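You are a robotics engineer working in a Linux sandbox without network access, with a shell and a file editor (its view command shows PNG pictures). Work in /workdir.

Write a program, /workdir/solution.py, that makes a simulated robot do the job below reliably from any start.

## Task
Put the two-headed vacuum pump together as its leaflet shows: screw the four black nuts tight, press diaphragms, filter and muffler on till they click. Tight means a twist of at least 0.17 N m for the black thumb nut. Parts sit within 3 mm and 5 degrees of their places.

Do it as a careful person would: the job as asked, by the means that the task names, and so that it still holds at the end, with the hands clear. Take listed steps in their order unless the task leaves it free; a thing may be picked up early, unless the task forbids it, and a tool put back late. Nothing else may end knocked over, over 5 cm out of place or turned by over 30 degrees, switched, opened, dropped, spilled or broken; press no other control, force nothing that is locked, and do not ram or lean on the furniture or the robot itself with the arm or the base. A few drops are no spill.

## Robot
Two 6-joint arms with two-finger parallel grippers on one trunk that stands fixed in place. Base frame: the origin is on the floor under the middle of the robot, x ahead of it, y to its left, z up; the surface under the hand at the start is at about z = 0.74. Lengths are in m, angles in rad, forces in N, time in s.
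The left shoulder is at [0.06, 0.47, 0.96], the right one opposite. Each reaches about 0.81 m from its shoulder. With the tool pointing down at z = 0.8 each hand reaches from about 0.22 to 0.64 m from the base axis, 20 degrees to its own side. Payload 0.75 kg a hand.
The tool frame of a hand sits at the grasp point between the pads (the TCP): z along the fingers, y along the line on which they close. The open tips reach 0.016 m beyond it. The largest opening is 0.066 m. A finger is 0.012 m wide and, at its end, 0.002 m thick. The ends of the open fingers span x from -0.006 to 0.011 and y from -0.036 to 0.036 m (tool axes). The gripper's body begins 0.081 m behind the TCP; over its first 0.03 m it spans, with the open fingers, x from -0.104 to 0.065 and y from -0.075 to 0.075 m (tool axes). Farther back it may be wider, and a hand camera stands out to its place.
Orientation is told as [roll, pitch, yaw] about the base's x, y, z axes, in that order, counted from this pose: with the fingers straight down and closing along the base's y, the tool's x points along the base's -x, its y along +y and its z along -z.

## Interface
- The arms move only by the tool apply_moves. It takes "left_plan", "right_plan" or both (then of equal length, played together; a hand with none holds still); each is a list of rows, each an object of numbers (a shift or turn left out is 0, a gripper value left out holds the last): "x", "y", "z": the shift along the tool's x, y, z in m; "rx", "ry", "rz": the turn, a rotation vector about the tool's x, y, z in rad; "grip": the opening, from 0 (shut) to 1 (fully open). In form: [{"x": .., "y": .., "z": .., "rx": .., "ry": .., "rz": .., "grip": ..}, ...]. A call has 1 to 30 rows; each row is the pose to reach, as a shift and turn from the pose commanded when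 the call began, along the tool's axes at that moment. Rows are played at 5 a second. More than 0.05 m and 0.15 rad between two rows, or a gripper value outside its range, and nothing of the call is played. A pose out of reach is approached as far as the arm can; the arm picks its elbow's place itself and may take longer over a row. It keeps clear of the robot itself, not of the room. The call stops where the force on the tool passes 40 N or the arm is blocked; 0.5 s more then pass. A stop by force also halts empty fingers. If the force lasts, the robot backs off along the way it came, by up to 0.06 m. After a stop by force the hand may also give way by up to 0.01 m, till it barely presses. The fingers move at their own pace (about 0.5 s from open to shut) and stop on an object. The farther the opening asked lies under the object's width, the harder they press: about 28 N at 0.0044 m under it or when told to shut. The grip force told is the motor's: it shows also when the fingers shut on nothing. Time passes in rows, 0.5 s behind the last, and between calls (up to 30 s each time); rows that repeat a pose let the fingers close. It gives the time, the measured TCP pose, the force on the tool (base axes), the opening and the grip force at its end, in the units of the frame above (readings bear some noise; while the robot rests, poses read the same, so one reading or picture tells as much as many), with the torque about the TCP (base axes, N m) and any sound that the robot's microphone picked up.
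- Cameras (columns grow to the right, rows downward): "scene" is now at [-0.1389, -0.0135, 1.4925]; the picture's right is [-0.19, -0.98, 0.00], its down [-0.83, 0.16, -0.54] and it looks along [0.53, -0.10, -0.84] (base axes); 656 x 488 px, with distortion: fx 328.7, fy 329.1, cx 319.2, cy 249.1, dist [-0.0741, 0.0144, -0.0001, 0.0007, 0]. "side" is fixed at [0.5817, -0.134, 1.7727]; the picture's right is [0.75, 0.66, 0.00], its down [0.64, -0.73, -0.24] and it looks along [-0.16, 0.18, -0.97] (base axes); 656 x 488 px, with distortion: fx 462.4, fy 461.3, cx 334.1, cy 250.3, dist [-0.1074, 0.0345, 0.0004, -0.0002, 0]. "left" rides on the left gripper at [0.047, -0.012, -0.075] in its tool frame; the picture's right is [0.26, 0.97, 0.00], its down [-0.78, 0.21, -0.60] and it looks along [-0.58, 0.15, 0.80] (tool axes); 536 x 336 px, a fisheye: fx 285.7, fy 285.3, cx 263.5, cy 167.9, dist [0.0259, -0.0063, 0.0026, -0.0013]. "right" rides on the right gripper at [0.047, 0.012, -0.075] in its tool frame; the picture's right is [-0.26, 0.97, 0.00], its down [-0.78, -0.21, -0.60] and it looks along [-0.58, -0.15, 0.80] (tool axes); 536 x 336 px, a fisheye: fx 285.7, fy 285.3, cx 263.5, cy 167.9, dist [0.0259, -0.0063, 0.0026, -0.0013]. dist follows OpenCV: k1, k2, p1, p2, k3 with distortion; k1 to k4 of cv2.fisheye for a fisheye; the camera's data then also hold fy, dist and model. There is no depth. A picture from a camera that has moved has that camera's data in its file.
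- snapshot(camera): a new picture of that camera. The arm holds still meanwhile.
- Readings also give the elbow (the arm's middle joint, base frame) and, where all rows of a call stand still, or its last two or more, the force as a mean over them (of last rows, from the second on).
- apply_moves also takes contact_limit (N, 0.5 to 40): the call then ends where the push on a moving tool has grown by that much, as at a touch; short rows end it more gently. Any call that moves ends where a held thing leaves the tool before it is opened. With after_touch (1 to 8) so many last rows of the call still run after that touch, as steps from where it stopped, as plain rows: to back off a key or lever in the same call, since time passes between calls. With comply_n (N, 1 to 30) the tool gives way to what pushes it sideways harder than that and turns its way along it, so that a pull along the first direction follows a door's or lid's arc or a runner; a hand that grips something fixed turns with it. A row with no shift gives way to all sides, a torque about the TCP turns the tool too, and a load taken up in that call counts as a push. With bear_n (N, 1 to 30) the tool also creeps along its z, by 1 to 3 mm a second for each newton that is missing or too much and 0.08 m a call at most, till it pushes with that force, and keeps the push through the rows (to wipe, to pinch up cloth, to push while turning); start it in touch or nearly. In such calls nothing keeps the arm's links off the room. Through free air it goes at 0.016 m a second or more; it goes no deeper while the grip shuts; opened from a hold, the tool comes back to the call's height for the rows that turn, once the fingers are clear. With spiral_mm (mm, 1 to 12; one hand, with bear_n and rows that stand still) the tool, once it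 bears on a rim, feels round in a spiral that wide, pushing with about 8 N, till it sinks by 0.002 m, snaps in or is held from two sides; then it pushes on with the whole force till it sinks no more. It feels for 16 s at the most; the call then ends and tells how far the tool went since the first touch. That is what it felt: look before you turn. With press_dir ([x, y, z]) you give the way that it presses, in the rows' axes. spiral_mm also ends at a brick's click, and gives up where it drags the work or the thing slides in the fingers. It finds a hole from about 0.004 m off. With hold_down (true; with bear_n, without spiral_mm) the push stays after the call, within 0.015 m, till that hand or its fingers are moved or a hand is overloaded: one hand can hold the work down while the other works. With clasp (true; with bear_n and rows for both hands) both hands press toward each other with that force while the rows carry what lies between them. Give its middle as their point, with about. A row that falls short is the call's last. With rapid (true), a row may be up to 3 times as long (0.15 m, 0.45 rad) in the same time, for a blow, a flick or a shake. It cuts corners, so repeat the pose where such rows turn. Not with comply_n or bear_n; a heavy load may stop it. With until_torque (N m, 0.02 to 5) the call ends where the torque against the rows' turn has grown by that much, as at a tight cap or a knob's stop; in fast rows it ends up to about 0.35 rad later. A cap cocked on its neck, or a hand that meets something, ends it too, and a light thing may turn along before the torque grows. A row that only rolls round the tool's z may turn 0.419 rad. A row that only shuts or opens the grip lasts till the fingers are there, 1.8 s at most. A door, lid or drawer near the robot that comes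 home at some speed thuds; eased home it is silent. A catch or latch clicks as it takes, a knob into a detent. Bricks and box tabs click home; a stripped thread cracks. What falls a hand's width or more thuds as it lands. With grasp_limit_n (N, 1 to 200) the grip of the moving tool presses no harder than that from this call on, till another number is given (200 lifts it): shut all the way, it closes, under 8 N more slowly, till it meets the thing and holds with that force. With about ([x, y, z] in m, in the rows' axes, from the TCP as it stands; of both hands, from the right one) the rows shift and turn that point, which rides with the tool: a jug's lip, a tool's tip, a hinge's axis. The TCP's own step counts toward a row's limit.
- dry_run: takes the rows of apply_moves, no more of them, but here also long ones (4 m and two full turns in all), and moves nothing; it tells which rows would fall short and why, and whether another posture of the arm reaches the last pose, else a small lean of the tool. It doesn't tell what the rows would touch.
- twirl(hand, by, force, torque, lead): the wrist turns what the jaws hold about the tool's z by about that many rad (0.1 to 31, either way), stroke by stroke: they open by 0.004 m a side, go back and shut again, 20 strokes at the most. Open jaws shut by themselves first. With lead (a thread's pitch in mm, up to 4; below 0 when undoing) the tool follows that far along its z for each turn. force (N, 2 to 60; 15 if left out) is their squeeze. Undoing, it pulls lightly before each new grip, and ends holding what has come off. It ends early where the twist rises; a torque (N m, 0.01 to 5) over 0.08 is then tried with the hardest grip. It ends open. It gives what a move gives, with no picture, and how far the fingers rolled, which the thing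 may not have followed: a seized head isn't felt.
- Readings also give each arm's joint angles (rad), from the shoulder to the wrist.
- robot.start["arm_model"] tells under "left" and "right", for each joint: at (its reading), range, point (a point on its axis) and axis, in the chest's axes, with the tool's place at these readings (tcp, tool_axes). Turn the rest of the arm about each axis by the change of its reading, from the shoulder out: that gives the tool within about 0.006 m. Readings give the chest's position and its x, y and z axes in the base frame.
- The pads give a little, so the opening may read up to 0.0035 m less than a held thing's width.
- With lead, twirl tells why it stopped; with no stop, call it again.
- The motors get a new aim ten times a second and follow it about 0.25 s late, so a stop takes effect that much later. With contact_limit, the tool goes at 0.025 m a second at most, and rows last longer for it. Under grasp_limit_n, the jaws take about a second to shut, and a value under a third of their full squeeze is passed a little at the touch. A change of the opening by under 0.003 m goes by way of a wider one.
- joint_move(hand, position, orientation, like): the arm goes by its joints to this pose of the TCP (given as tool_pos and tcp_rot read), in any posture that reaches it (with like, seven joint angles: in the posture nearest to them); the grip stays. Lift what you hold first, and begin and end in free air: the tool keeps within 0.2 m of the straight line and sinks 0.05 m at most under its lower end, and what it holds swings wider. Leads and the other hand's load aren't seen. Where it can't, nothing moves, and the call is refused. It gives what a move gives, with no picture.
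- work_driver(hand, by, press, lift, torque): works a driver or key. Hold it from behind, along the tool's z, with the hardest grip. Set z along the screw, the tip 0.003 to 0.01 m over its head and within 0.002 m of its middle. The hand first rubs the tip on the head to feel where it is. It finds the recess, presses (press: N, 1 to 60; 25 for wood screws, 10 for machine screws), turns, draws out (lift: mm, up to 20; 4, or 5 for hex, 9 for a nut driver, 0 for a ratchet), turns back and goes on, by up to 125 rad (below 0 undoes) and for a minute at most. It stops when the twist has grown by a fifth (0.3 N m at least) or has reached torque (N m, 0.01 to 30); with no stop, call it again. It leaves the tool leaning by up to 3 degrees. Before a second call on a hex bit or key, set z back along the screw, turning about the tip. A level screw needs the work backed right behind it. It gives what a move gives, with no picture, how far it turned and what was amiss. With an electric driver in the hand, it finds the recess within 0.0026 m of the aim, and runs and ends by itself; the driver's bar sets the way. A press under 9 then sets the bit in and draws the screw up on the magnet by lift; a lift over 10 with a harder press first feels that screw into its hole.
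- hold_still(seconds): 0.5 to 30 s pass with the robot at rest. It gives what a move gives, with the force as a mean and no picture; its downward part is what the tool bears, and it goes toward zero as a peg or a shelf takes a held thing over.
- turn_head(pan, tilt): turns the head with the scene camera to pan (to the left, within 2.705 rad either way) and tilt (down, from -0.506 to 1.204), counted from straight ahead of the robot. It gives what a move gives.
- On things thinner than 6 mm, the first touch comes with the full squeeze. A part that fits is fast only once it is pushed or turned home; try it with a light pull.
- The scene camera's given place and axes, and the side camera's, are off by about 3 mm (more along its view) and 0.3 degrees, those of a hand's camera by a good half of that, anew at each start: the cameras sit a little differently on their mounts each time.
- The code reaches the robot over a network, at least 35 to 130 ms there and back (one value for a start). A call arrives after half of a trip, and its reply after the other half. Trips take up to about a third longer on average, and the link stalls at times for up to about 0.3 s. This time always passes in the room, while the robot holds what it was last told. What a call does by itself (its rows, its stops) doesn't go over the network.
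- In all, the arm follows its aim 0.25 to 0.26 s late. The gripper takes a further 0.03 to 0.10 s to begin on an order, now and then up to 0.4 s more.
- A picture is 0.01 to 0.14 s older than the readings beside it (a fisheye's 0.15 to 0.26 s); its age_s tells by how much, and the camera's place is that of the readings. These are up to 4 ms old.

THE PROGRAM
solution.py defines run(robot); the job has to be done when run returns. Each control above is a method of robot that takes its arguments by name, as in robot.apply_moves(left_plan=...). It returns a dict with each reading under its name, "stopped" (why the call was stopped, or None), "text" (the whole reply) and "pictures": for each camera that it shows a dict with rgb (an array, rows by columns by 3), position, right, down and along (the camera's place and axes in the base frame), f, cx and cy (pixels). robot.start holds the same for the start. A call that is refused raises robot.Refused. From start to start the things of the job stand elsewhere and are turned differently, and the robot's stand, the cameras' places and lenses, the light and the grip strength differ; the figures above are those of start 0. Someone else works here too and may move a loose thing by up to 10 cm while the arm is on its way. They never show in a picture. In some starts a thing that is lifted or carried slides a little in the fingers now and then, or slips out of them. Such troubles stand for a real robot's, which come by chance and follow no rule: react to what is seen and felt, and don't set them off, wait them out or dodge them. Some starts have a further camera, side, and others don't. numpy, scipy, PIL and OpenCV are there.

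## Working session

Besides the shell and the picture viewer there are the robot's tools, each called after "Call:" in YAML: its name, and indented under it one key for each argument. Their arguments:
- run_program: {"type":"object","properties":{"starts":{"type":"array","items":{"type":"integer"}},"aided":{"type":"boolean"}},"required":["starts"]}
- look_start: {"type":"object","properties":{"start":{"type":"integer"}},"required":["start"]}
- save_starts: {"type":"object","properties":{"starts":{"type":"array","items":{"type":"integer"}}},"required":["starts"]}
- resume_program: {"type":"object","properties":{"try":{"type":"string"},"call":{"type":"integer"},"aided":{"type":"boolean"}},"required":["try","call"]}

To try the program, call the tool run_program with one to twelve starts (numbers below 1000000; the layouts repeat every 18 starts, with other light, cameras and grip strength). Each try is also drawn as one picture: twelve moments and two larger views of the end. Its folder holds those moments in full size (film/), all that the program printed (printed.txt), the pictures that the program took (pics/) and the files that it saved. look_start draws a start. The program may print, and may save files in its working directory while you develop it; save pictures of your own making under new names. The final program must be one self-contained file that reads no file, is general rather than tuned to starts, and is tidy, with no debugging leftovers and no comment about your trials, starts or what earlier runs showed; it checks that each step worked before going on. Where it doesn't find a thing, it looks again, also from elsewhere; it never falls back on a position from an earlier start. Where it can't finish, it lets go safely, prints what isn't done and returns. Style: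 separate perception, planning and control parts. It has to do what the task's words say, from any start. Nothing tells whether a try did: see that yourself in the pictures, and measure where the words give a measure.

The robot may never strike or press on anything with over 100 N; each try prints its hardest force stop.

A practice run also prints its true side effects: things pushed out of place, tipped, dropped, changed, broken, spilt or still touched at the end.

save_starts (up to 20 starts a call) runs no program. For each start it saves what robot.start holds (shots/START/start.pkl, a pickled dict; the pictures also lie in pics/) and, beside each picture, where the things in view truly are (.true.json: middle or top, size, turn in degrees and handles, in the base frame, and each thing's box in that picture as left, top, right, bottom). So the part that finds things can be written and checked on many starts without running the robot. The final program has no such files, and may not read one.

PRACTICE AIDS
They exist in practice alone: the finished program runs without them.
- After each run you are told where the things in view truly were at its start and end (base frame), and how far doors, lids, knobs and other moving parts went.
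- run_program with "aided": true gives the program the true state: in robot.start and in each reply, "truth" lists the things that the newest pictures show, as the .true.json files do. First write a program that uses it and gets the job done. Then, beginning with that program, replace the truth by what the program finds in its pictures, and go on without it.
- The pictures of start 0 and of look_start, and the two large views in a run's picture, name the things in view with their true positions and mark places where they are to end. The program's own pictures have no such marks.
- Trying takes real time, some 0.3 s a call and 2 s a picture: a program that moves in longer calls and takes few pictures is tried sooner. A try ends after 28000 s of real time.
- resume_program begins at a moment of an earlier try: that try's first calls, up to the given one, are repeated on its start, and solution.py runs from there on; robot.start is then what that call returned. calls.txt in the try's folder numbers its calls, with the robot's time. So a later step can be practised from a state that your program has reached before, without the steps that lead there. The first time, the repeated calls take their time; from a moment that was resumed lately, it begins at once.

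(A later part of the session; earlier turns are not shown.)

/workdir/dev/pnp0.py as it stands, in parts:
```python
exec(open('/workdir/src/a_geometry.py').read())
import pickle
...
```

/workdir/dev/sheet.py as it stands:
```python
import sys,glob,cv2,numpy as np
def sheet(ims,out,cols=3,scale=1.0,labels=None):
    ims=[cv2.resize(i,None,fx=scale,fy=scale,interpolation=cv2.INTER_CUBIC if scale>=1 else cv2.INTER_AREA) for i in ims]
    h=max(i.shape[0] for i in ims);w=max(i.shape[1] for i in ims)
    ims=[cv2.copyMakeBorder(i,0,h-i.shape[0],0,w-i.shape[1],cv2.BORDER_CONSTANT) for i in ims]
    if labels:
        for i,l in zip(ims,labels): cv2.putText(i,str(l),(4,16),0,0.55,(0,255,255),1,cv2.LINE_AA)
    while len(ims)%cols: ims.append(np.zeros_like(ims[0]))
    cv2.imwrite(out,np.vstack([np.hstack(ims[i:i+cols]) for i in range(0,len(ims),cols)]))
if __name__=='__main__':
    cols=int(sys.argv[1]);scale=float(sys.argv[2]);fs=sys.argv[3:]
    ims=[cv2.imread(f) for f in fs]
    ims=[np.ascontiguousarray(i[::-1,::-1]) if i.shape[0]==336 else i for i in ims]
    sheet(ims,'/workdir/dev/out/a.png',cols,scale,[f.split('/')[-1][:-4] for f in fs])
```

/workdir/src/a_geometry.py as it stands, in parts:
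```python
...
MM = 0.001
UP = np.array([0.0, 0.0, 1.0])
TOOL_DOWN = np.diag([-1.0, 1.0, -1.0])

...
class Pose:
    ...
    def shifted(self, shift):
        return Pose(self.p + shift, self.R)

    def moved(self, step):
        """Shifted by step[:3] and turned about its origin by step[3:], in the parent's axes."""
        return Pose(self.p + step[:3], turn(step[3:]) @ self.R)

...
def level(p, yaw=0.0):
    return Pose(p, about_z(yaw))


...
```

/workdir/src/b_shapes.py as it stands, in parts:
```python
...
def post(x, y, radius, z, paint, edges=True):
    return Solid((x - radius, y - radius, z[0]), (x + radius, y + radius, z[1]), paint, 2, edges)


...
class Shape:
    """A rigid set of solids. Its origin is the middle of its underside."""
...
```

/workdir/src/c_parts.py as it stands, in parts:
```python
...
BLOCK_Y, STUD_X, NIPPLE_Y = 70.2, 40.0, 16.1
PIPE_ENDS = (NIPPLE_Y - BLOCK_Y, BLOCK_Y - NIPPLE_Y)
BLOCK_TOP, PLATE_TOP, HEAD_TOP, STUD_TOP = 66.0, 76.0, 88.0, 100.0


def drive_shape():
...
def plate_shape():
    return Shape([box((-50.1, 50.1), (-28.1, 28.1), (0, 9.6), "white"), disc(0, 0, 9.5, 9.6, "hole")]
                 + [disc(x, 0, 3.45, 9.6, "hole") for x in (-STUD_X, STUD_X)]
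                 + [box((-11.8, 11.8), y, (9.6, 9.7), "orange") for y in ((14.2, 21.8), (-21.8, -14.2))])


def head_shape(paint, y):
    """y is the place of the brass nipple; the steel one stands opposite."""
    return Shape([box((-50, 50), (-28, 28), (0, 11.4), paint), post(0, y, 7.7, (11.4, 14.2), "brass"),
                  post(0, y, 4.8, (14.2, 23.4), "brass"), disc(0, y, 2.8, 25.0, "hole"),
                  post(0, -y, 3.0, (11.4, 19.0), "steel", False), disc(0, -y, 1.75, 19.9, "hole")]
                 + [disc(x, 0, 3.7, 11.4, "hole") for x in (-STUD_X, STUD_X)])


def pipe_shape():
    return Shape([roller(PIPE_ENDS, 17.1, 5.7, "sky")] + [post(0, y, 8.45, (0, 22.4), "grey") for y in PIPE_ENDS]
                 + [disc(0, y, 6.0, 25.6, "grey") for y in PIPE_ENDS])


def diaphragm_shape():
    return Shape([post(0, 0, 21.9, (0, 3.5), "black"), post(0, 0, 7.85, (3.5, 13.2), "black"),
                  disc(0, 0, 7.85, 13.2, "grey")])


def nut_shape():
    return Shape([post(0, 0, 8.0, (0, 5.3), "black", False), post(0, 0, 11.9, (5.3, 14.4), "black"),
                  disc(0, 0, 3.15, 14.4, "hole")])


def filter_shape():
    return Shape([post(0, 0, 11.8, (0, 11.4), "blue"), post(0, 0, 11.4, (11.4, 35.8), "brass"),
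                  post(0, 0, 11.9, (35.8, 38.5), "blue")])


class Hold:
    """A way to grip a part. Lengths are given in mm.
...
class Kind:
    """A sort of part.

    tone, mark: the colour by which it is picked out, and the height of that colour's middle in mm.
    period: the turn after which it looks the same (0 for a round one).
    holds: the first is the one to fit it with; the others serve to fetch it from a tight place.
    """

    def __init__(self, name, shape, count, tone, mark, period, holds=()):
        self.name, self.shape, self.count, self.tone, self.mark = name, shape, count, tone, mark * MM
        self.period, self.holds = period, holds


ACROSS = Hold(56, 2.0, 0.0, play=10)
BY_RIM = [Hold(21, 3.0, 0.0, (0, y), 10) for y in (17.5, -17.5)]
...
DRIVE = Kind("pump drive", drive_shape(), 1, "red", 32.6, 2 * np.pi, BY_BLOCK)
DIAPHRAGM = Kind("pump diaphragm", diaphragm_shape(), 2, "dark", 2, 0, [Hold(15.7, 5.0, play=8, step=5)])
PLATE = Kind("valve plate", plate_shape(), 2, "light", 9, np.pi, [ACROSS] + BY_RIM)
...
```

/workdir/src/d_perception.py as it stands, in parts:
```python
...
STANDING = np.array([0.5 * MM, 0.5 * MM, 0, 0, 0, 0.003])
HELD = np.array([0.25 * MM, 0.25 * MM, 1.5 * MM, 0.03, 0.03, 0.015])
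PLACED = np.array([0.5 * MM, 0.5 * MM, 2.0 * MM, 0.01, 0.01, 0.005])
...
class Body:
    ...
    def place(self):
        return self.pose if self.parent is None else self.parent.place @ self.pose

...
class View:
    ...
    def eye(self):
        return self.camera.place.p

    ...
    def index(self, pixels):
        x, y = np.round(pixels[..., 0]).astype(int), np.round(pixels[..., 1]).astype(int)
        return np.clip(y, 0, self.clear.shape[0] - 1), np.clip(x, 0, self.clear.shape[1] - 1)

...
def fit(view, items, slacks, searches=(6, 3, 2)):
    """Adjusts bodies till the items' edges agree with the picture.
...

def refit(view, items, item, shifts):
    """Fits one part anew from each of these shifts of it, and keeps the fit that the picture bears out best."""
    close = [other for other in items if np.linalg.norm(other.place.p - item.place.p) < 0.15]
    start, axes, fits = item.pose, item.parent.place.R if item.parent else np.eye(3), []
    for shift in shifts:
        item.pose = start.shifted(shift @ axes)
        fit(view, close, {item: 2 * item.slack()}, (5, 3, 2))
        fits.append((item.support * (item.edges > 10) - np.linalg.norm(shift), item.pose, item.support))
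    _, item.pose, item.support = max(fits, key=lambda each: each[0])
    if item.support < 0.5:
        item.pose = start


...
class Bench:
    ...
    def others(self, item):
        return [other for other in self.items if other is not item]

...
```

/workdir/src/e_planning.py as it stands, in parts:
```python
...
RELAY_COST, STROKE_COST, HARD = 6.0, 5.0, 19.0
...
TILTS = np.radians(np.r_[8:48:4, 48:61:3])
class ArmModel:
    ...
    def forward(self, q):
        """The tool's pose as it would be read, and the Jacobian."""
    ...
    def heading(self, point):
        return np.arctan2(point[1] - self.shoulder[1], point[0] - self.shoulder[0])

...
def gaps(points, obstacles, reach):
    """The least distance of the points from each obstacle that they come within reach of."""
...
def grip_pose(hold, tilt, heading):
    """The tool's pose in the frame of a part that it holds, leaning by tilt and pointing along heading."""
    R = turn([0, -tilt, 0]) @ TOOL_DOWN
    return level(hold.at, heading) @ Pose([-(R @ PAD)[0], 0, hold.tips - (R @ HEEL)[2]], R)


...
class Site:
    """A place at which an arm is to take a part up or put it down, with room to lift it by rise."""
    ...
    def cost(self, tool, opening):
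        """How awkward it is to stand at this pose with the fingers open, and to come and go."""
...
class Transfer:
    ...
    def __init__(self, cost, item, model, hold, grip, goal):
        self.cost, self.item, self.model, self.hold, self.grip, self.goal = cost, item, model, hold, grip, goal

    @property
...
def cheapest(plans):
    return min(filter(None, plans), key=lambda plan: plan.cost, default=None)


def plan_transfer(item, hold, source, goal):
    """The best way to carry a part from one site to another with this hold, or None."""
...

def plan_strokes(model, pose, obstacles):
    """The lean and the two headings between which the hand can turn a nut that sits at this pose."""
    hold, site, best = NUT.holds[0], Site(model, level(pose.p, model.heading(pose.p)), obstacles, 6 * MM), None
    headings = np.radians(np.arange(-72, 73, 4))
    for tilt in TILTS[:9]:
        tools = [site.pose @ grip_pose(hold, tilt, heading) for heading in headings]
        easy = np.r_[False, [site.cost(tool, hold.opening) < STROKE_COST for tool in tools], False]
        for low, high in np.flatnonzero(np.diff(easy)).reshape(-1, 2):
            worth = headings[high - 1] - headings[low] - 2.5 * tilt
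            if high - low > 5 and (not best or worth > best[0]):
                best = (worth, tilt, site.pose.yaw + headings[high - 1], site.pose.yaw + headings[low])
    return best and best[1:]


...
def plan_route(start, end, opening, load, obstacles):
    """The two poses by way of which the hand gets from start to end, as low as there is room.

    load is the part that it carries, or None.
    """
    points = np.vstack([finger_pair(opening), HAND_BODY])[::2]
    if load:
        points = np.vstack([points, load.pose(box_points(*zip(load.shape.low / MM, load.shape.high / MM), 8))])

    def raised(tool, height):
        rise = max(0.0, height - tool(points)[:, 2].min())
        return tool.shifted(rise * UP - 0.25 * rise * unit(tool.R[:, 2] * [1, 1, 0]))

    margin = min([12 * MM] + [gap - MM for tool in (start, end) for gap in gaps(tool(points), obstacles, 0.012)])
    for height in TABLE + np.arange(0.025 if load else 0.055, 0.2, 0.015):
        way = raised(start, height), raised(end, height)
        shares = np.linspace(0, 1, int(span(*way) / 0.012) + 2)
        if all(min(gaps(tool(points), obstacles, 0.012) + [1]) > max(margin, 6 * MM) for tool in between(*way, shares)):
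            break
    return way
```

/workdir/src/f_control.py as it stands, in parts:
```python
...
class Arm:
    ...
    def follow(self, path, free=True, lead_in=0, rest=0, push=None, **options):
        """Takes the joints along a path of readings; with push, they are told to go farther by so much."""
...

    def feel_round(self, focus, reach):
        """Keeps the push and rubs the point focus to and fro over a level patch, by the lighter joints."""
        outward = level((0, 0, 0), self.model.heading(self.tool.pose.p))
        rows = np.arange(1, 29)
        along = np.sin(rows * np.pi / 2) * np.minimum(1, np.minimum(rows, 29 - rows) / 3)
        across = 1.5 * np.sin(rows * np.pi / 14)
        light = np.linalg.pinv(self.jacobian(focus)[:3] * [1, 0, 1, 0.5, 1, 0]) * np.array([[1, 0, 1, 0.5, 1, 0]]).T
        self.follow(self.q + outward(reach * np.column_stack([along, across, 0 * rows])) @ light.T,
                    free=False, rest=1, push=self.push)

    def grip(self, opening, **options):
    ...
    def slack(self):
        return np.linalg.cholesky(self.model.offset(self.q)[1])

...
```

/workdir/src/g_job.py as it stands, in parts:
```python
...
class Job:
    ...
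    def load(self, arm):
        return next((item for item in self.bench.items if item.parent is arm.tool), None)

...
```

```bash
cd /workdir; cp -r src src_old3; grep -n "STROKE\|PROBE\|strokes\|heard\|TROUBLE" runs/019_start1/printed.txt | cut -c1-220 | tail -70
```

```text
12:strokes [  8.   111.98 -32.02]
16:STROKE c342 f13 p0.3 dt3.6 wall7.9 w22.8 sq6.9 tau [-0.11  0.07  1.26 -0.01] Tz 0.02 miss [ 0.1 -0.9  4.1 -0.   0.  -0.4]
19:STROKE c344 f13 p0.3 dt6.0 wall11.6 w23.5 sq9.7 tau [ 0.    0.22  4.71 -0.01] Tz 0.04 miss [ 0.7 -0.6  2.7 -0.  -0.3 -0.3]
20:STROKE c345 f13 p0.3 dt5.8 wall10.4 w23.2 sq9.2 tau [-0.23  0.11  4.45 -0.02] Tz 0.05 miss [ 1.  -0.6  2.4 -0.1 -0.1 -0.3]
21:STROKE c346 f13 p0.3 dt5.8 wall10.9 w23.0 sq6.5 tau [-0.43  0.01  4.78 -0.03] Tz 0.05 miss [-0.1 -0.1  2.  -0.2  0.  -0.4]
22:STROKE c347 f13 p0.3 dt5.6 wall10.2 w23.6 sq9.1 tau [ 0.03  0.19  4.59 -0.04] Tz 0.07 miss [ 1.  -0.6  1.8 -0.2  0.  -0.4]
23:STROKE c348 f13 p0.3 dt5.9 wall9.8 w23.4 sq9.1 tau [-0.68  0.02  4.79 -0.02] Tz 0.05 miss [ 0.  -0.   1.9  0.1 -0.  -0.1]
26:STROKE c350 f13 p0.3 dt6.2 wall11.9 w23.1 sq6.1 tau [-0.22  0.08  4.73  0.  ] Tz 0.02 miss [ 0.5 -0.7  2.8 -0.1 -0.3 -0.4]
27:STROKE c351 f13 p0.3 dt5.6 wall10.5 w23.4 sq8.9 tau [0.11 0.28 4.59 0.01] Tz 0.02 miss [-0.2 -0.4  1.5 -0.1 -0.  -0.1]
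28:STROKE c352 f13 p0.3 dt5.8 wall11.3 w23.3 sq9.1 tau [-0.58  0.01  4.82  0.01] Tz 0.02 miss [ 0.8 -0.7  1.9 -0.1 -0.2 -0.4]
29:STROKE c353 f13 p0.3 dt5.4 wall10.1 w22.9 sq7.1 tau [-0.23  0.17  4.54 -0.02] Tz 0.05 miss [ 0.9 -0.7  2.4 -0.1  0.  -0.3]
30:STROKE c354 f13 p0.3 dt5.7 wall12.2 w23.1 sq9.3 tau [-0.17  0.1   4.4  -0.03] Tz 0.06 miss [ 0.4 -0.3  2.1 -0.1 -0.  -0.1]
33:STROKE c356 f13 p0.3 dt5.8 wall12.2 w22.9 sq8.6 tau [-0.42  0.11  4.05  0.  ] Tz 0.03 miss [ 0.7 -0.8  2.5 -0.1 -0.1 -0.2]
34:STROKE c357 f13 p0.3 dt5.4 wall10.3 w23.1 sq6.5 tau [-0.09  0.14  3.24 -0.02] Tz 0.05 miss [ 1.2 -0.7  2.1 -0.2 -0.1 -0.3]
35:STROKE c358 f13 p0.3 dt5.6 wall11.4 w23.1 sq9.6 tau [-0.38  0.    4.54 -0.01] Tz 0.04 miss [ 0.5 -0.2  2.  -0.1  0.1 -0.3]
36:STROKE c359 f13 p0.3 dt5.8 wall13.7 w23.1 sq9.2 tau [-0.38  0.05  4.67 -0.03] Tz 0.06 miss [ 0.5 -0.3  2.9  0.1 -0.2 -0.3]
37:STROKE c360 f13 p0.3 dt5.8 wall10.8 w23.2 sq7.5 tau [-0.19  0.06  5.   -0.1 ] Tz 0.12 miss [ 1.3 -0.9  3.4  0.2 -0.4 -0.6]
40:STROKE c362 f13 p0.3 dt6.0 wall9.2 w23.3 sq8.7 tau [-0.4   0.06  4.67 -0.04] Tz 0.06 miss [ 1.8 -1.2  3.7  0.1 -0.4 -0.3]
46:PROBE 0.1 STOPPED turned 3.0 sq 33.1 0.0227 Tz -0.04 -0.23 roll 0.2 ([(0.828, -112.0, 0)], [([0.539, -0.025], -90.0)])
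50:PROBE 0.15 STOPPED turned 2.0 sq 33.1 0.023 Tz -0.09 -0.22 roll 0.13 ([(0.828, -113.0, 0)], [([0.539, -0.025], -90.0)])
53:PROBE 0.2 ran turned 55.0 sq 33.3 0.0222 Tz 0.05 0.26 roll -0.24 ([(0.828, -132.0, 0)], [([0.539, -0.025], -90.0)])
57:PROBE 0.25 STOPPED turned 9.0 sq 32.8 0.0224 Tz -0.12 -0.15 roll 0.12 ([(0.828, -133.0, 0)], [([0.539, -0.025], -90.0)])
61:PROBE 0.3 STOPPED turned 11.0 sq 32.9 0.0223 Tz 0.06 -0.12 roll 0.16 ([(0.828, -133.0, 0)], [([0.539, -0.025], -90.0)])
64:PROBE 0.4 ran turned 55.0 sq 33.2 0.023 Tz -0.09 0.23 roll -0.21 ([(0.828, -134.0, 0)], [([0.539, -0.025], -90.0)])
67:PROBE None ran turned 55.0 sq 32.8 0.0224 Tz -0.06 0.35 roll -0.34 ([(0.828, -135.0, 0)], [([0.539, -0.025], -90.0)])
70:PROBE None ran turned 56.0 sq 33.0 0.0198 Tz 0.04 0.2 roll -0.18 ([(0.828, -137.0, 0)], [([0.538, -0.026], -91.0)])
98:   ! call 498 t=678.4 None ['heard: snap']
123:   ! call 558 t=775.1 None ['heard: snap']
124:   ! call 560 t=777.1 None ['heard: pop']
```

```bash
cd /workdir; sed -n '/link pipe: /,$p' runs/019_start1/printed.txt | cut -c1-260 | tail -90
```

```text
== CHECKPOINT 439 t587.5 cpu19 wall514 link pipe: link pipe from [403. -69.] R cost 10 tilt 32 hold 0 to [543. -28. 828.]
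 look v0443 t594.7 r jump [-0.5  0.2  0.7  0.1 -0.1 -0.2] driv168:0.4
 look v0445 t596.5 r jump [-0.2 -0.   0.4 -0.1  0.  -0.1] driv98:0.2
 look v0448 t598.9 r jump [ 0.5  0.   0.   0.1 -0.2 -0.1] driv70:0.2 pipe232:0.7
 look v0451 t601.5 r jump [-0.4  0.6 -0.2  0.1  0.   0.1] driv243:0.3 plat56:0.7 pipe137:0.7 | grip [11.2 -0.5 24.2] at [-140.2  -42.5   14.4   -1.6   -0.7 -158.2] TRUE [-139.  -43.   13.] yaw 22 tilt 3
 look v0456 t612.4 r jump [-0.4  0.2  0.8 -0.1  0.1  0.2] driv136:0.4 head101:0.7 pipe136:0.7 | grip [11.5 -0.2 23.6] at [  0.   -0.8 112.9  -0.3   0.4   0.1] TRUE [  1.   0. 111.] yaw -179 tilt 2
 look v0458 t614.6 r jump [ 0.2  0.2 -0.3 -0.1 -0.1  0. ] driv156:0.6 head73:0.4 pipe137:0.7 | grip [11.6 -0.1 23.5] at [  1.6  -0.2 101.9  -0.4  -0.2   0.1] TRUE [  2.   0. 100.] yaw -179 tilt 3
    settle c459 True [  0.4  -0.1 100.4] F [2. 1. 3.]
    press c461 3 [ 2.5  0.1 97.5] F [ 2.  2. -4.]
    feel_round c462 0.0015 [ 4.5 -4.2 98.5] F [12.  7. -2.]
    feel_round c463 0.003 [ 7.1 -8.7 95.4] F [22. 13. -0.]
 look v0466 t634.4 r jump [ 0.2  0.2 -0.  -0.  -0.1  0. ] driv153:0.6 head79:0.4 pipe138:0.3 | grip [11.6 -0.1 23.5] at [ -0.5  -0.4 103.5  -0.4   0.1   0.1] TRUE [-0.  1. 97.] yaw -179 tilt 5
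 look v0468 t636.2 r jump [-0.2 -0.  -0.  -0.1 -0.   0. ] driv160:0.7 head61:0.3 pipe137:0.7 | grip [11.4 -0.  23.2] at [-0.1  0.6 98.2  0.5 -0.  -0.1] TRUE [-0.  1. 96.] yaw -180 tilt 3
    settle c469 True [-0.4  0.3 97.7] F [12.  8.  4.]
    press c471 3 [ 2.3  1.4 96.8] F [ 2.  1. 10.]
    feel_round c472 0.0015 [ 2.3 -0.2 93. ] F [2. 1. 7.]
 look v0477 t651.9 r jump [-0.4  0.3  0.6  0.  -0.2  0. ] driv150:0.6 pipe117:0.1 | grip  at [ 0.  0. 88.  0.  0.  0.] TRUE [ 3.  0. 87.] yaw -179 tilt 7
== CHECKPOINT 477 t651.9 cpu23 wall601 inlet filter: inlet filter from [ 622. -336.] R cost 8 tilt 40 hold 0 to [545.  58. 830.]
 look v0479 t657.2 r jump [ 0.3  0.1  1.   0.1 -0.1  0.1] 
 look v0481 t658.8 r jump [-0.1 -0.1  0.2 -0.  -0.   0. ] 
 look v0484 t661.1 r jump [ 0.1  0.  -0.1  0.  -0.  -0. ] 
 look v0487 t663.7 r jump [ 0.1 -0.3 -0.1 -0.  -0.   0. ] filt156:0.7 | grip [20.5  0.1 32.9] at [  83.5 -308.    15.7   -1.1    0.8  169.1] 
 look v0491 t670.6 r jump [-0.2 -0.   0.4 -0.  -0.1 -0. ] filt156:0.7 pipe84:0.1 | grip [20.5  0.  33.1] at [  0.7  88.2 116.7  -0.4  -0.5 155.9] TRUE [  0.  89. 115.] yaw -40 tilt 1
 look v0493 t672.5 r jump [ 0.3  0.2 -0.1  0.2  0.   0. ] driv32:0.4 head148:0.6 filt156:0.8 pipe127:0.1 | grip [20.5  0.  33.1] at [ -0.1  87.5 104.3  -0.3  -0.3 156.1] TRUE [ -1.  88. 103.] yaw -40 tilt 0
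    settle c495 True [  0.1  86.7 103. ] F [-0.  1.  4.]
    press c497 3 [-1.1 84.4 94.2] F [3. 4. 5.]
   ! call 498 t=678.4 None ['heard: snap']
 look v0502 t681.9 r jump [-0.2  0.6  0.3  0.  -0.2  0. ] filt143:0.8 pipe82:0.6 | grip  at [  0.1  86.1  91.8  -0.1  -0.5 156. ] TRUE [-0. 85. 91.] yaw -40 tilt 0
== CHECKPOINT 502 t681.9 cpu29 wall641 exhaust muffler: exhaust muffler from [632. 209.] L cost 7 tilt 12 hold 0 to [325.   0. 740.]
 look v0505 t694.5 l jump [ 0.7  0.3 -0.2  0.2 -0.1  0.1] 
 look v0507 t696.2 l jump [ 0.2  0.1 -0.1  0.1  0.   0. ] driv27:0.7
 look v0511 t699.6 l jump [ 0.3  0.  -0.  -0.   0.   0. ] 
 look v0514 t702.1 l jump [ 0.1  0.2 -0.1  0.1 -0.   0. ] driv26:0.7 muff50:0.8 | grip [ 6.8  0.  29.1] at [ 85.2 243.4  18.6  -0.8  -0.5   8.5] TRUE [ 85. 242.  18.] yaw 7 tilt 0
 look v0518 t708.5 l jump [-0.   0.2  0.3  0.1 -0.1 -0. ] muff57:0.8 | grip [ 6.8 -0.  29.6] at [-219.8   27.4   14.8    1.     3.4  -22.9] TRUE [-218.   24.   14.] yaw -24 tilt 1
 look v0523 t714.2 l jump [-0.2  0.2 -0.3 -0.  -0.  -0. ] driv134:0.7
== CHECKPOINT 523 t714.2 cpu32 wall675 exhaust muffler: exhaust muffler from [326.  -1.] R cost 0 tilt 8 hold 0 to [ 541. -115.  830.]
 look v0527 t725.8 r jump [ 0.  -0.2 -0.2 -0.1 -0.1  0. ] driv86:0.7
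 look v0529 t727.4 r jump [ 0.1  0.1 -0.2  0.  -0.1  0.1] driv42:0.6
 look v0532 t729.7 r jump [ 0.  -0.1 -0.2  0.  -0.1 -0. ] 
 look v0535 t732.3 r jump [-0.2 -0.  -0.   0.   0.   0. ] muff52:0.8 | grip [ 5.6 -0.  28.4] at [-218.3   25.    15.6   -0.1    0.7  -23.4] TRUE [-217.   23.   15.] yaw -25 tilt 0
 look v0538 t736.8 r jump [ 0.5 -0.4 -0.1  0.2  0.1 -0. ] head173:0.7 muff60:0.7 | grip [ 5.9 -0.1 29.7] at [ -0.7 -86.8 114.3  -3.9   3.8 -36. ] TRUE [ -0. -86. 116.] yaw -33 tilt 0
 look v0540 t739.3 r jump [ 0.   0.2 -0.3  0.  -0.1  0.1] muff60:0.6 | grip [ 5.8 -0.1 29.8] at [  1.4 -84.9 106.5   0.2  -0.2 -35.8] TRUE [ -1. -85. 107.] yaw -33 tilt 6
    settle c543 False [ -1.2 -86.7 101.9] F [-20. -14.  -2.]
    press c545 3 [  1.2 -85.1 100.9] F [13. 10. -1.]
    feel_round c546 0.0015 [  0.6 -85.6 100.7] F [16. 10.  1.]
    feel_round c547 0.003 [ -0.5 -86.3 101.5] F [10.  6. -0.]
 look v0550 t760.3 r jump [ 0.1 -0.1  0.2  0.  -0.1  0. ] muff58:0.7 | grip [ 5.7  0.1 30. ] at [ -1.3 -86.8 109.8   0.1   0.2 -35.9] TRUE [ -2. -87. 110.] yaw -33 tilt 6
 look v0552 t762.2 r jump [-0.1 -0.1  0.1 -0.   0.   0. ] muff60:0.7 | grip [ 5.7 -0.  30. ] at [  0.6 -86.2 105.7  -0.   -0.  -35.9] TRUE [ -0. -86. 106.] yaw -33 tilt 6
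    settle c552 True [  0.6 -86.2 105.7] F [-11.  -8.   2.]
    press c554 3 [  1.4 -85.   99.4] F [-3. -3.  7.]
    feel_round c555 0.0015 [ -0.3 -86.   94.6] F [-16. -12.   0.]
   ! call 558 t=775.1 None ['heard: snap']
   ! call 560 t=777.1 None ['heard: pop']
 look v0562 t778.6 r jump [ 0.2  0.1 -0.5  0.1 -0.   0. ] head33:0.6 muff78:0.3 | grip  at [  0.  -86.3  90.2   0.    0.  -36. ] TRUE [ -0. -86.  92.] yaw -31 tilt 0
END calls 563 t 782.6 cpu 36.05312383
```

```bash
cd /workdir; python3 - <<'EOF'
import re
def sub(f,a,b,n=1):
    s=open(f).read(); assert s.count(a)>=1,(f,a); open(f,'w').write(s.replace(a,b) if n==0 else s.replace(a,b,n))
D='src/d_perception.py'
sub(D,'HELD = np.array([0.25 * MM, 0.25 * MM, 1.5 * MM, 0.03, 0.03, 0.015])',
'''HELD = np.array([0.25 * MM, 0.25 * MM, 1.5 * MM, 0.007, 0.007, 0.015])
JOSTLED = np.array([0.5 * MM, 0.5 * MM, 1.5 * MM, 0.03, 0.03, 0.015])
THREADED = np.array([0.05 * MM, 0.05 * MM, 0.7 * MM, 0, 0, 0])''')
sub(D,'''def refit(view, items, item, shifts):
    """Fits one part anew from each of these shifts of it, and keeps the fit that the picture bears out best."""
    close = [other for other in items if np.linalg.norm(other.place.p - item.place.p) < 0.15]
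    start, axes, fits = item.pose, item.parent.place.R if item.parent else np.eye(3), []
    for shift in shifts:
        item.pose = start.shifted(shift @ axes)
        fit(view, close, {item: 2 * item.slack()}, (5, 3, 2))
        fits.append((item.support * (item.edges > 10) - np.linalg.norm(shift), item.pose, item.support))
    _, item.pose, item.support = max(fits, key=lambda each: each[0])
    if item.support < 0.5:
        item.pose = start
''','''def refit(view, items, item, steps):
    """Fits one part anew from each of these steps (in the room's axes); keeps a fit that is clearly better."""
    close = [other for other in items if np.linalg.norm(other.place.p - item.place.p) < 0.15]
    start, axes = item.pose, np.kron(np.eye(2), item.parent.place.R if item.parent else np.eye(3))
    fits = [(max(0.5, item.support + 0.1), start, item.support)]
    for step in steps:
        item.pose = start.moved(step @ axes)
        fit(view, close, {item: 2 * item.slack()}, (5, 3, 2))
        fits.append((item.support * (item.edges > 10) - 5 * np.linalg.norm(step[:3]), item.pose, item.support))
    _, item.pose, item.support = max(fits, key=lambda each: each[0])
''')

F='src/f_control.py'
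sub(F,'''    def feel_round(self, focus, reach):
        """Keeps the push and rubs the point focus to and fro over a level patch, by the lighter joints."""
        outward''','''    def feel_round(self, focus, centre, reach):
        """Keeps the push and rubs the point focus to and fro over a level patch round centre, by the lighter joints."""
        outward''')
sub(F,'''        self.follow(self.q + outward(reach * np.column_stack([along, across, 0 * rows])) @ light.T,
                    free=False, rest=1, push=self.push)
''','''        patch = outward(reach * np.column_stack([along, across, 0 * rows])) + (centre - self.tool.pose(focus)) * LEVEL
        self.follow(self.q + patch @ light.T, free=False, rest=1, push=self.push)

    @property
    def clicked(self):
        """Whether a catch was heard to take, and not to let go since."""
        return self.sounds.rfind("snap") > self.sounds.rfind("pop")

    @property
    def twist(self):
        """The torque that the hand bears about the upright, as its last joint feels it."""
        return -(self.model.forward(self.q)[1].T @ self.wrench)[5] / abs(self.tool.pose.R[2, 2])
''')
sub('src/a_geometry.py','UP = np.array([0.0, 0.0, 1.0])\n','UP, LEVEL = np.array([0.0, 0.0, 1.0]), np.array([1.0, 1.0, 0.0])\n')

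E='src/e_planning.py'
sub(E,'''        self.cost, self.item, self.model, self.hold, self.grip, self.goal = cost, item, model, hold, grip, goal
''','''        self.cost, self.item, self.model, self.hold, self.grip = cost, item, model, hold, grip
        self.origin, self.goal = item.place, goal
''')
sub(E,'''def plan_strokes(model, pose, obstacles):
    """The lean and the two headings between which the hand can turn a nut that sits at this pose."""
    hold, site, best = NUT.holds[0], Site(model, level(pose.p, model.heading(pose.p)), obstacles, 6 * MM), None
    headings = np.radians(np.arange(-72, 73, 4))
    for tilt in TILTS[:9]:
        tools = [site.pose @ grip_pose(hold, tilt, heading) for heading in headings]
        easy = np.r_[False, [site.cost(tool, hold.opening) < STROKE_COST for tool in tools], False]
        for low, high in np.flatnonzero(np.diff(easy)).reshape(-1, 2):
            worth = headings[high - 1] - headings[low] - 2.5 * tilt
            if high - low > 5 and (not best or worth > best[0]):
                best = (worth, tilt, site.pose.yaw + headings[high - 1], site.pose.yaw + headings[low])
    return best and best[1:]
''','''def plan_push(bench, item, touch, models):
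    """The best way to set the closed fingertips on a spot of a fitted part, or None."""
    sites = [Site(model, level(item.place.p, item.place.yaw), bench.others(item), 0.015) for model in models]
    return cheapest(plan_transfer(item, touch, site, site) for site in sites)


class Strokes:
    """How an arm turns a nut: leaning by tilt, it swings clockwise from the heading first to the heading last."""

    def __init__(self, model, tilt, first, last):
        self.model, self.grip, self.first, self.last = model, grip_pose(NUT.holds[0], tilt, 0.0), first, last
        self.cost = 2.5 * tilt - (first - last)

    def tool_at(self, nut, heading):
        return level(nut.place.p, heading) @ self.grip


def plan_strokes(bench, nut, models):
    """The widest and most upright strokes with which a hand can turn this nut all the way down, or None."""
    hold, headings, plans = NUT.holds[0], np.radians(np.arange(-72, 73, 4)), []
    for model in models:
        pose = level(nut.place.p - THREAD * UP, model.heading(nut.place.p))
        site = Site(model, pose, bench.others(nut), THREAD)
        for tilt in TILTS[:9]:
            tools = [pose @ grip_pose(hold, tilt, heading) for heading in headings]
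            easy = np.r_[False, [site.cost(tool, hold.opening) < STROKE_COST for tool in tools], False]
            plans += [Strokes(model, tilt, pose.yaw + headings[high - 1], pose.yaw + headings[low])
                      for low, high in np.flatnonzero(np.diff(easy)).reshape(-1, 2) if high - low > 5]
    return cheapest(plans)
''')
sub(E,'margin = min([12 * MM] + [gap - MM for tool in (start, end) for gap in gaps(tool(points), obstacles, 0.012)])',
      'margin = min([14 * MM] + [gap - MM for tool in (start, end) for gap in gaps(tool(points), obstacles, 0.015)])')
sub(E,'gaps(tool(points), obstacles, 0.012) + [1])','gaps(tool(points), obstacles, 0.015) + [1])')

C='src/c_parts.py'
sub(C,'''BLOCK_TOP, PLATE_TOP, HEAD_TOP, STUD_TOP = 66.0, 76.0, 88.0, 100.0
''','''BLOCK_TOP, PLATE_TOP, HEAD_TOP, STUD_TOP = 66.0, 76.0, 88.0, 100.0
THREAD, PITCH, TIGHT = 6 * MM, 1 * MM, 0.17
''')
sub(C,'''    holds: the first is the one to fit it with; the others serve to fetch it from a tight place.
    """

    def __init__(self, name, shape, count, tone, mark, period, holds=()):
        self.name, self.shape, self.count, self.tone, self.mark = name, shape, count, tone, mark * MM
        self.period, self.holds = period, holds
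''','''    holds: the first is the one to fit it with; the others serve to fetch it from a tight place.
    tops: the spots (x, y, z in mm) on which the closed fingertips can push it down.
    """

    def __init__(self, name, shape, count, tone, mark, period, holds=(), tops=()):
        self.name, self.shape, self.count, self.tone, self.mark = name, shape, count, tone, mark * MM
        self.period, self.holds = period, holds
        self.touches = [Hold(0.0, z, at=(x, y), play=0.0) for x, y, z in tops]
''')
s=open(C).read()
a=s.index('DIAPHRAGM = Kind'); b=s.index('PARTS = ')
s=s[:a]+'''DIAPHRAGM = Kind("pump diaphragm", diaphragm_shape(), 2, "dark", 2, 0, [Hold(15.7, 5.0, play=8, step=5)],
                 [(0, 0, 13.5)])
PLATE = Kind("valve plate", plate_shape(), 2, "light", 9, np.pi, [ACROSS] + BY_RIM, [(25, 0, 10), (-25, 0, 10)])
BLUE_HEAD = Kind("blue pump head", head_shape("blue", NIPPLE_Y), 1, "blue", 7, 2 * np.pi,
                 [ACROSS, Hold(9.6, 15.5, at=(0, NIPPLE_Y))], [(25, 0, 12), (-25, 0, 12)])
RED_HEAD = Kind("red pump head", head_shape("red", -NIPPLE_Y), 1, "red", 7, 2 * np.pi,
                [ACROSS, Hold(9.6, 15.5, at=(0, -NIPPLE_Y))], [(25, 0, 12), (-25, 0, 12)])
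NUT = Kind("black thumb nut", nut_shape(), 4, "dark", 9, 0, [Hold(23.5, 3.5, play=10)])
PIPE = Kind("link pipe", pipe_shape(), 1, "sky", 17, np.pi,
            [Hold(11.4, 10.0, np.pi / 2)] + [Hold(16.9, 10.0, at=(0, y)) for y in PIPE_ENDS],
            [(0, y, 26) for y in PIPE_ENDS])
FILTER = Kind("inlet filter", filter_shape(), 1, "blue", 38, 0, [Hold(23.0, 20.0)], [(0, 0, 39)])
MUFFLER = Kind("exhaust muffler", Shape([post(0, 0, 10.1, (0, 29.7), "red")]), 1, "red", 15, 0, [Hold(20.3, 13.0)],
               [(0, 0, 30)])
'''+s[b:]
open(C,'w').write(s)
EOF
python3 - <<'EOF'
import pickle,json,glob
for f in glob.glob('/workdir/shots/1/pics/*side.true.json')+glob.glob('/workdir/shots/1/pics/*scene.true.json'):
    for t in json.load(open(f))['things']:
        print({k:v for k,v in t.items() if k!='box'})
    break
EOF
```

```text
{'name': 'valve plate', 'centre': [0.532, 0.132, 0.745], 'size': [0.056, 0.1, 0.01], 'yaw': -92.0, 'tilt': 0, 'foot_top_z': [0.74, 0.75]}
{'name': 'blue pump head', 'centre': [0.51, -0.309, 0.752], 'size': [0.056, 0.1, 0.025], 'yaw': -103.0, 'tilt': 0, 'foot_top_z': [0.74, 0.765]}
{'name': 'valve plate', 'centre': [0.535, -0.211, 0.745], 'size': [0.056, 0.1, 0.01], 'yaw': -70.0, 'tilt': 0, 'foot_top_z': [0.74, 0.75]}
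{'name': 'red pump head', 'centre': [0.534, 0.237, 0.752], 'size': [0.056, 0.1, 0.025], 'yaw': -82.0, 'tilt': 0, 'foot_top_z': [0.74, 0.765]}
{'name': 'link pipe', 'centre': [0.405, -0.034, 0.753], 'size': [0.125, 0.017, 0.026], 'yaw': -84.0, 'tilt': 0, 'foot_top_z': [0.74, 0.766]}
{'name': 'pump diaphragm', 'centre': [0.668, 0.112, 0.747], 'size': [0.044, 0.044, 0.014], 'yaw': -74.0, 'tilt': 0, 'foot_top_z': [0.74, 0.754]}
{'name': 'black thumb nut', 'centre': [0.366, 0.068, 0.747], 'size': [0.024, 0.024, 0.015], 'yaw': -98.0, 'tilt': 0, 'foot_top_z': [0.74, 0.755]}
{'name': 'black thumb nut', 'centre': [0.439, 0.155, 0.747], 'size': [0.024, 0.024, 0.015], 'yaw': -99.0, 'tilt': 0, 'foot_top_z': [0.74, 0.755]}
{'name': 'pump diaphragm', 'centre': [0.65, -0.146, 0.747], 'size': [0.044, 0.044, 0.014], 'yaw': -109.0, 'tilt': 0, 'foot_top_z': [0.74, 0.754]}
{'name': 'black thumb nut', 'centre': [0.353, -0.056, 0.747], 'size': [0.024, 0.024, 0.015], 'yaw': -96.0, 'tilt': 0, 'foot_top_z': [0.74, 0.755]}
{'name': 'black thumb nut', 'centre': [0.325, -0.123, 0.747], 'size': [0.024, 0.024, 0.015], 'yaw': -89.0, 'tilt': 0, 'foot_top_z': [0.74, 0.755]}
{'name': 'inlet filter', 'centre': [0.616, -0.333, 0.76], 'size': [0.024, 0.024, 0.04], 'yaw': -118.0, 'tilt': 0, 'foot_top_z': [0.74, 0.78]}
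{'name': 'exhaust muffler', 'centre': [0.625, 0.212, 0.755], 'size': [0.021, 0.021, 0.031], 'yaw': -84.0, 'tilt': 0, 'foot_top_z': [0.74, 0.771]}
{'name': 'pump drive', 'centre': [0.54, -0.025, 0.79], 'size': [0.21, 0.108, 0.1], 'yaw': -90.0, 'tilt': 0, 'foot_top_z': [0.74, 0.84]}
```

```bash
cd /workdir; python3 dev/sheet.py 2 1 runs/019_start1/v0448.jpg runs/019_start1/v0451.jpg runs/019_start1/v0458.jpg runs/019_start1/v0477.jpg
```

```text
(no output)
```

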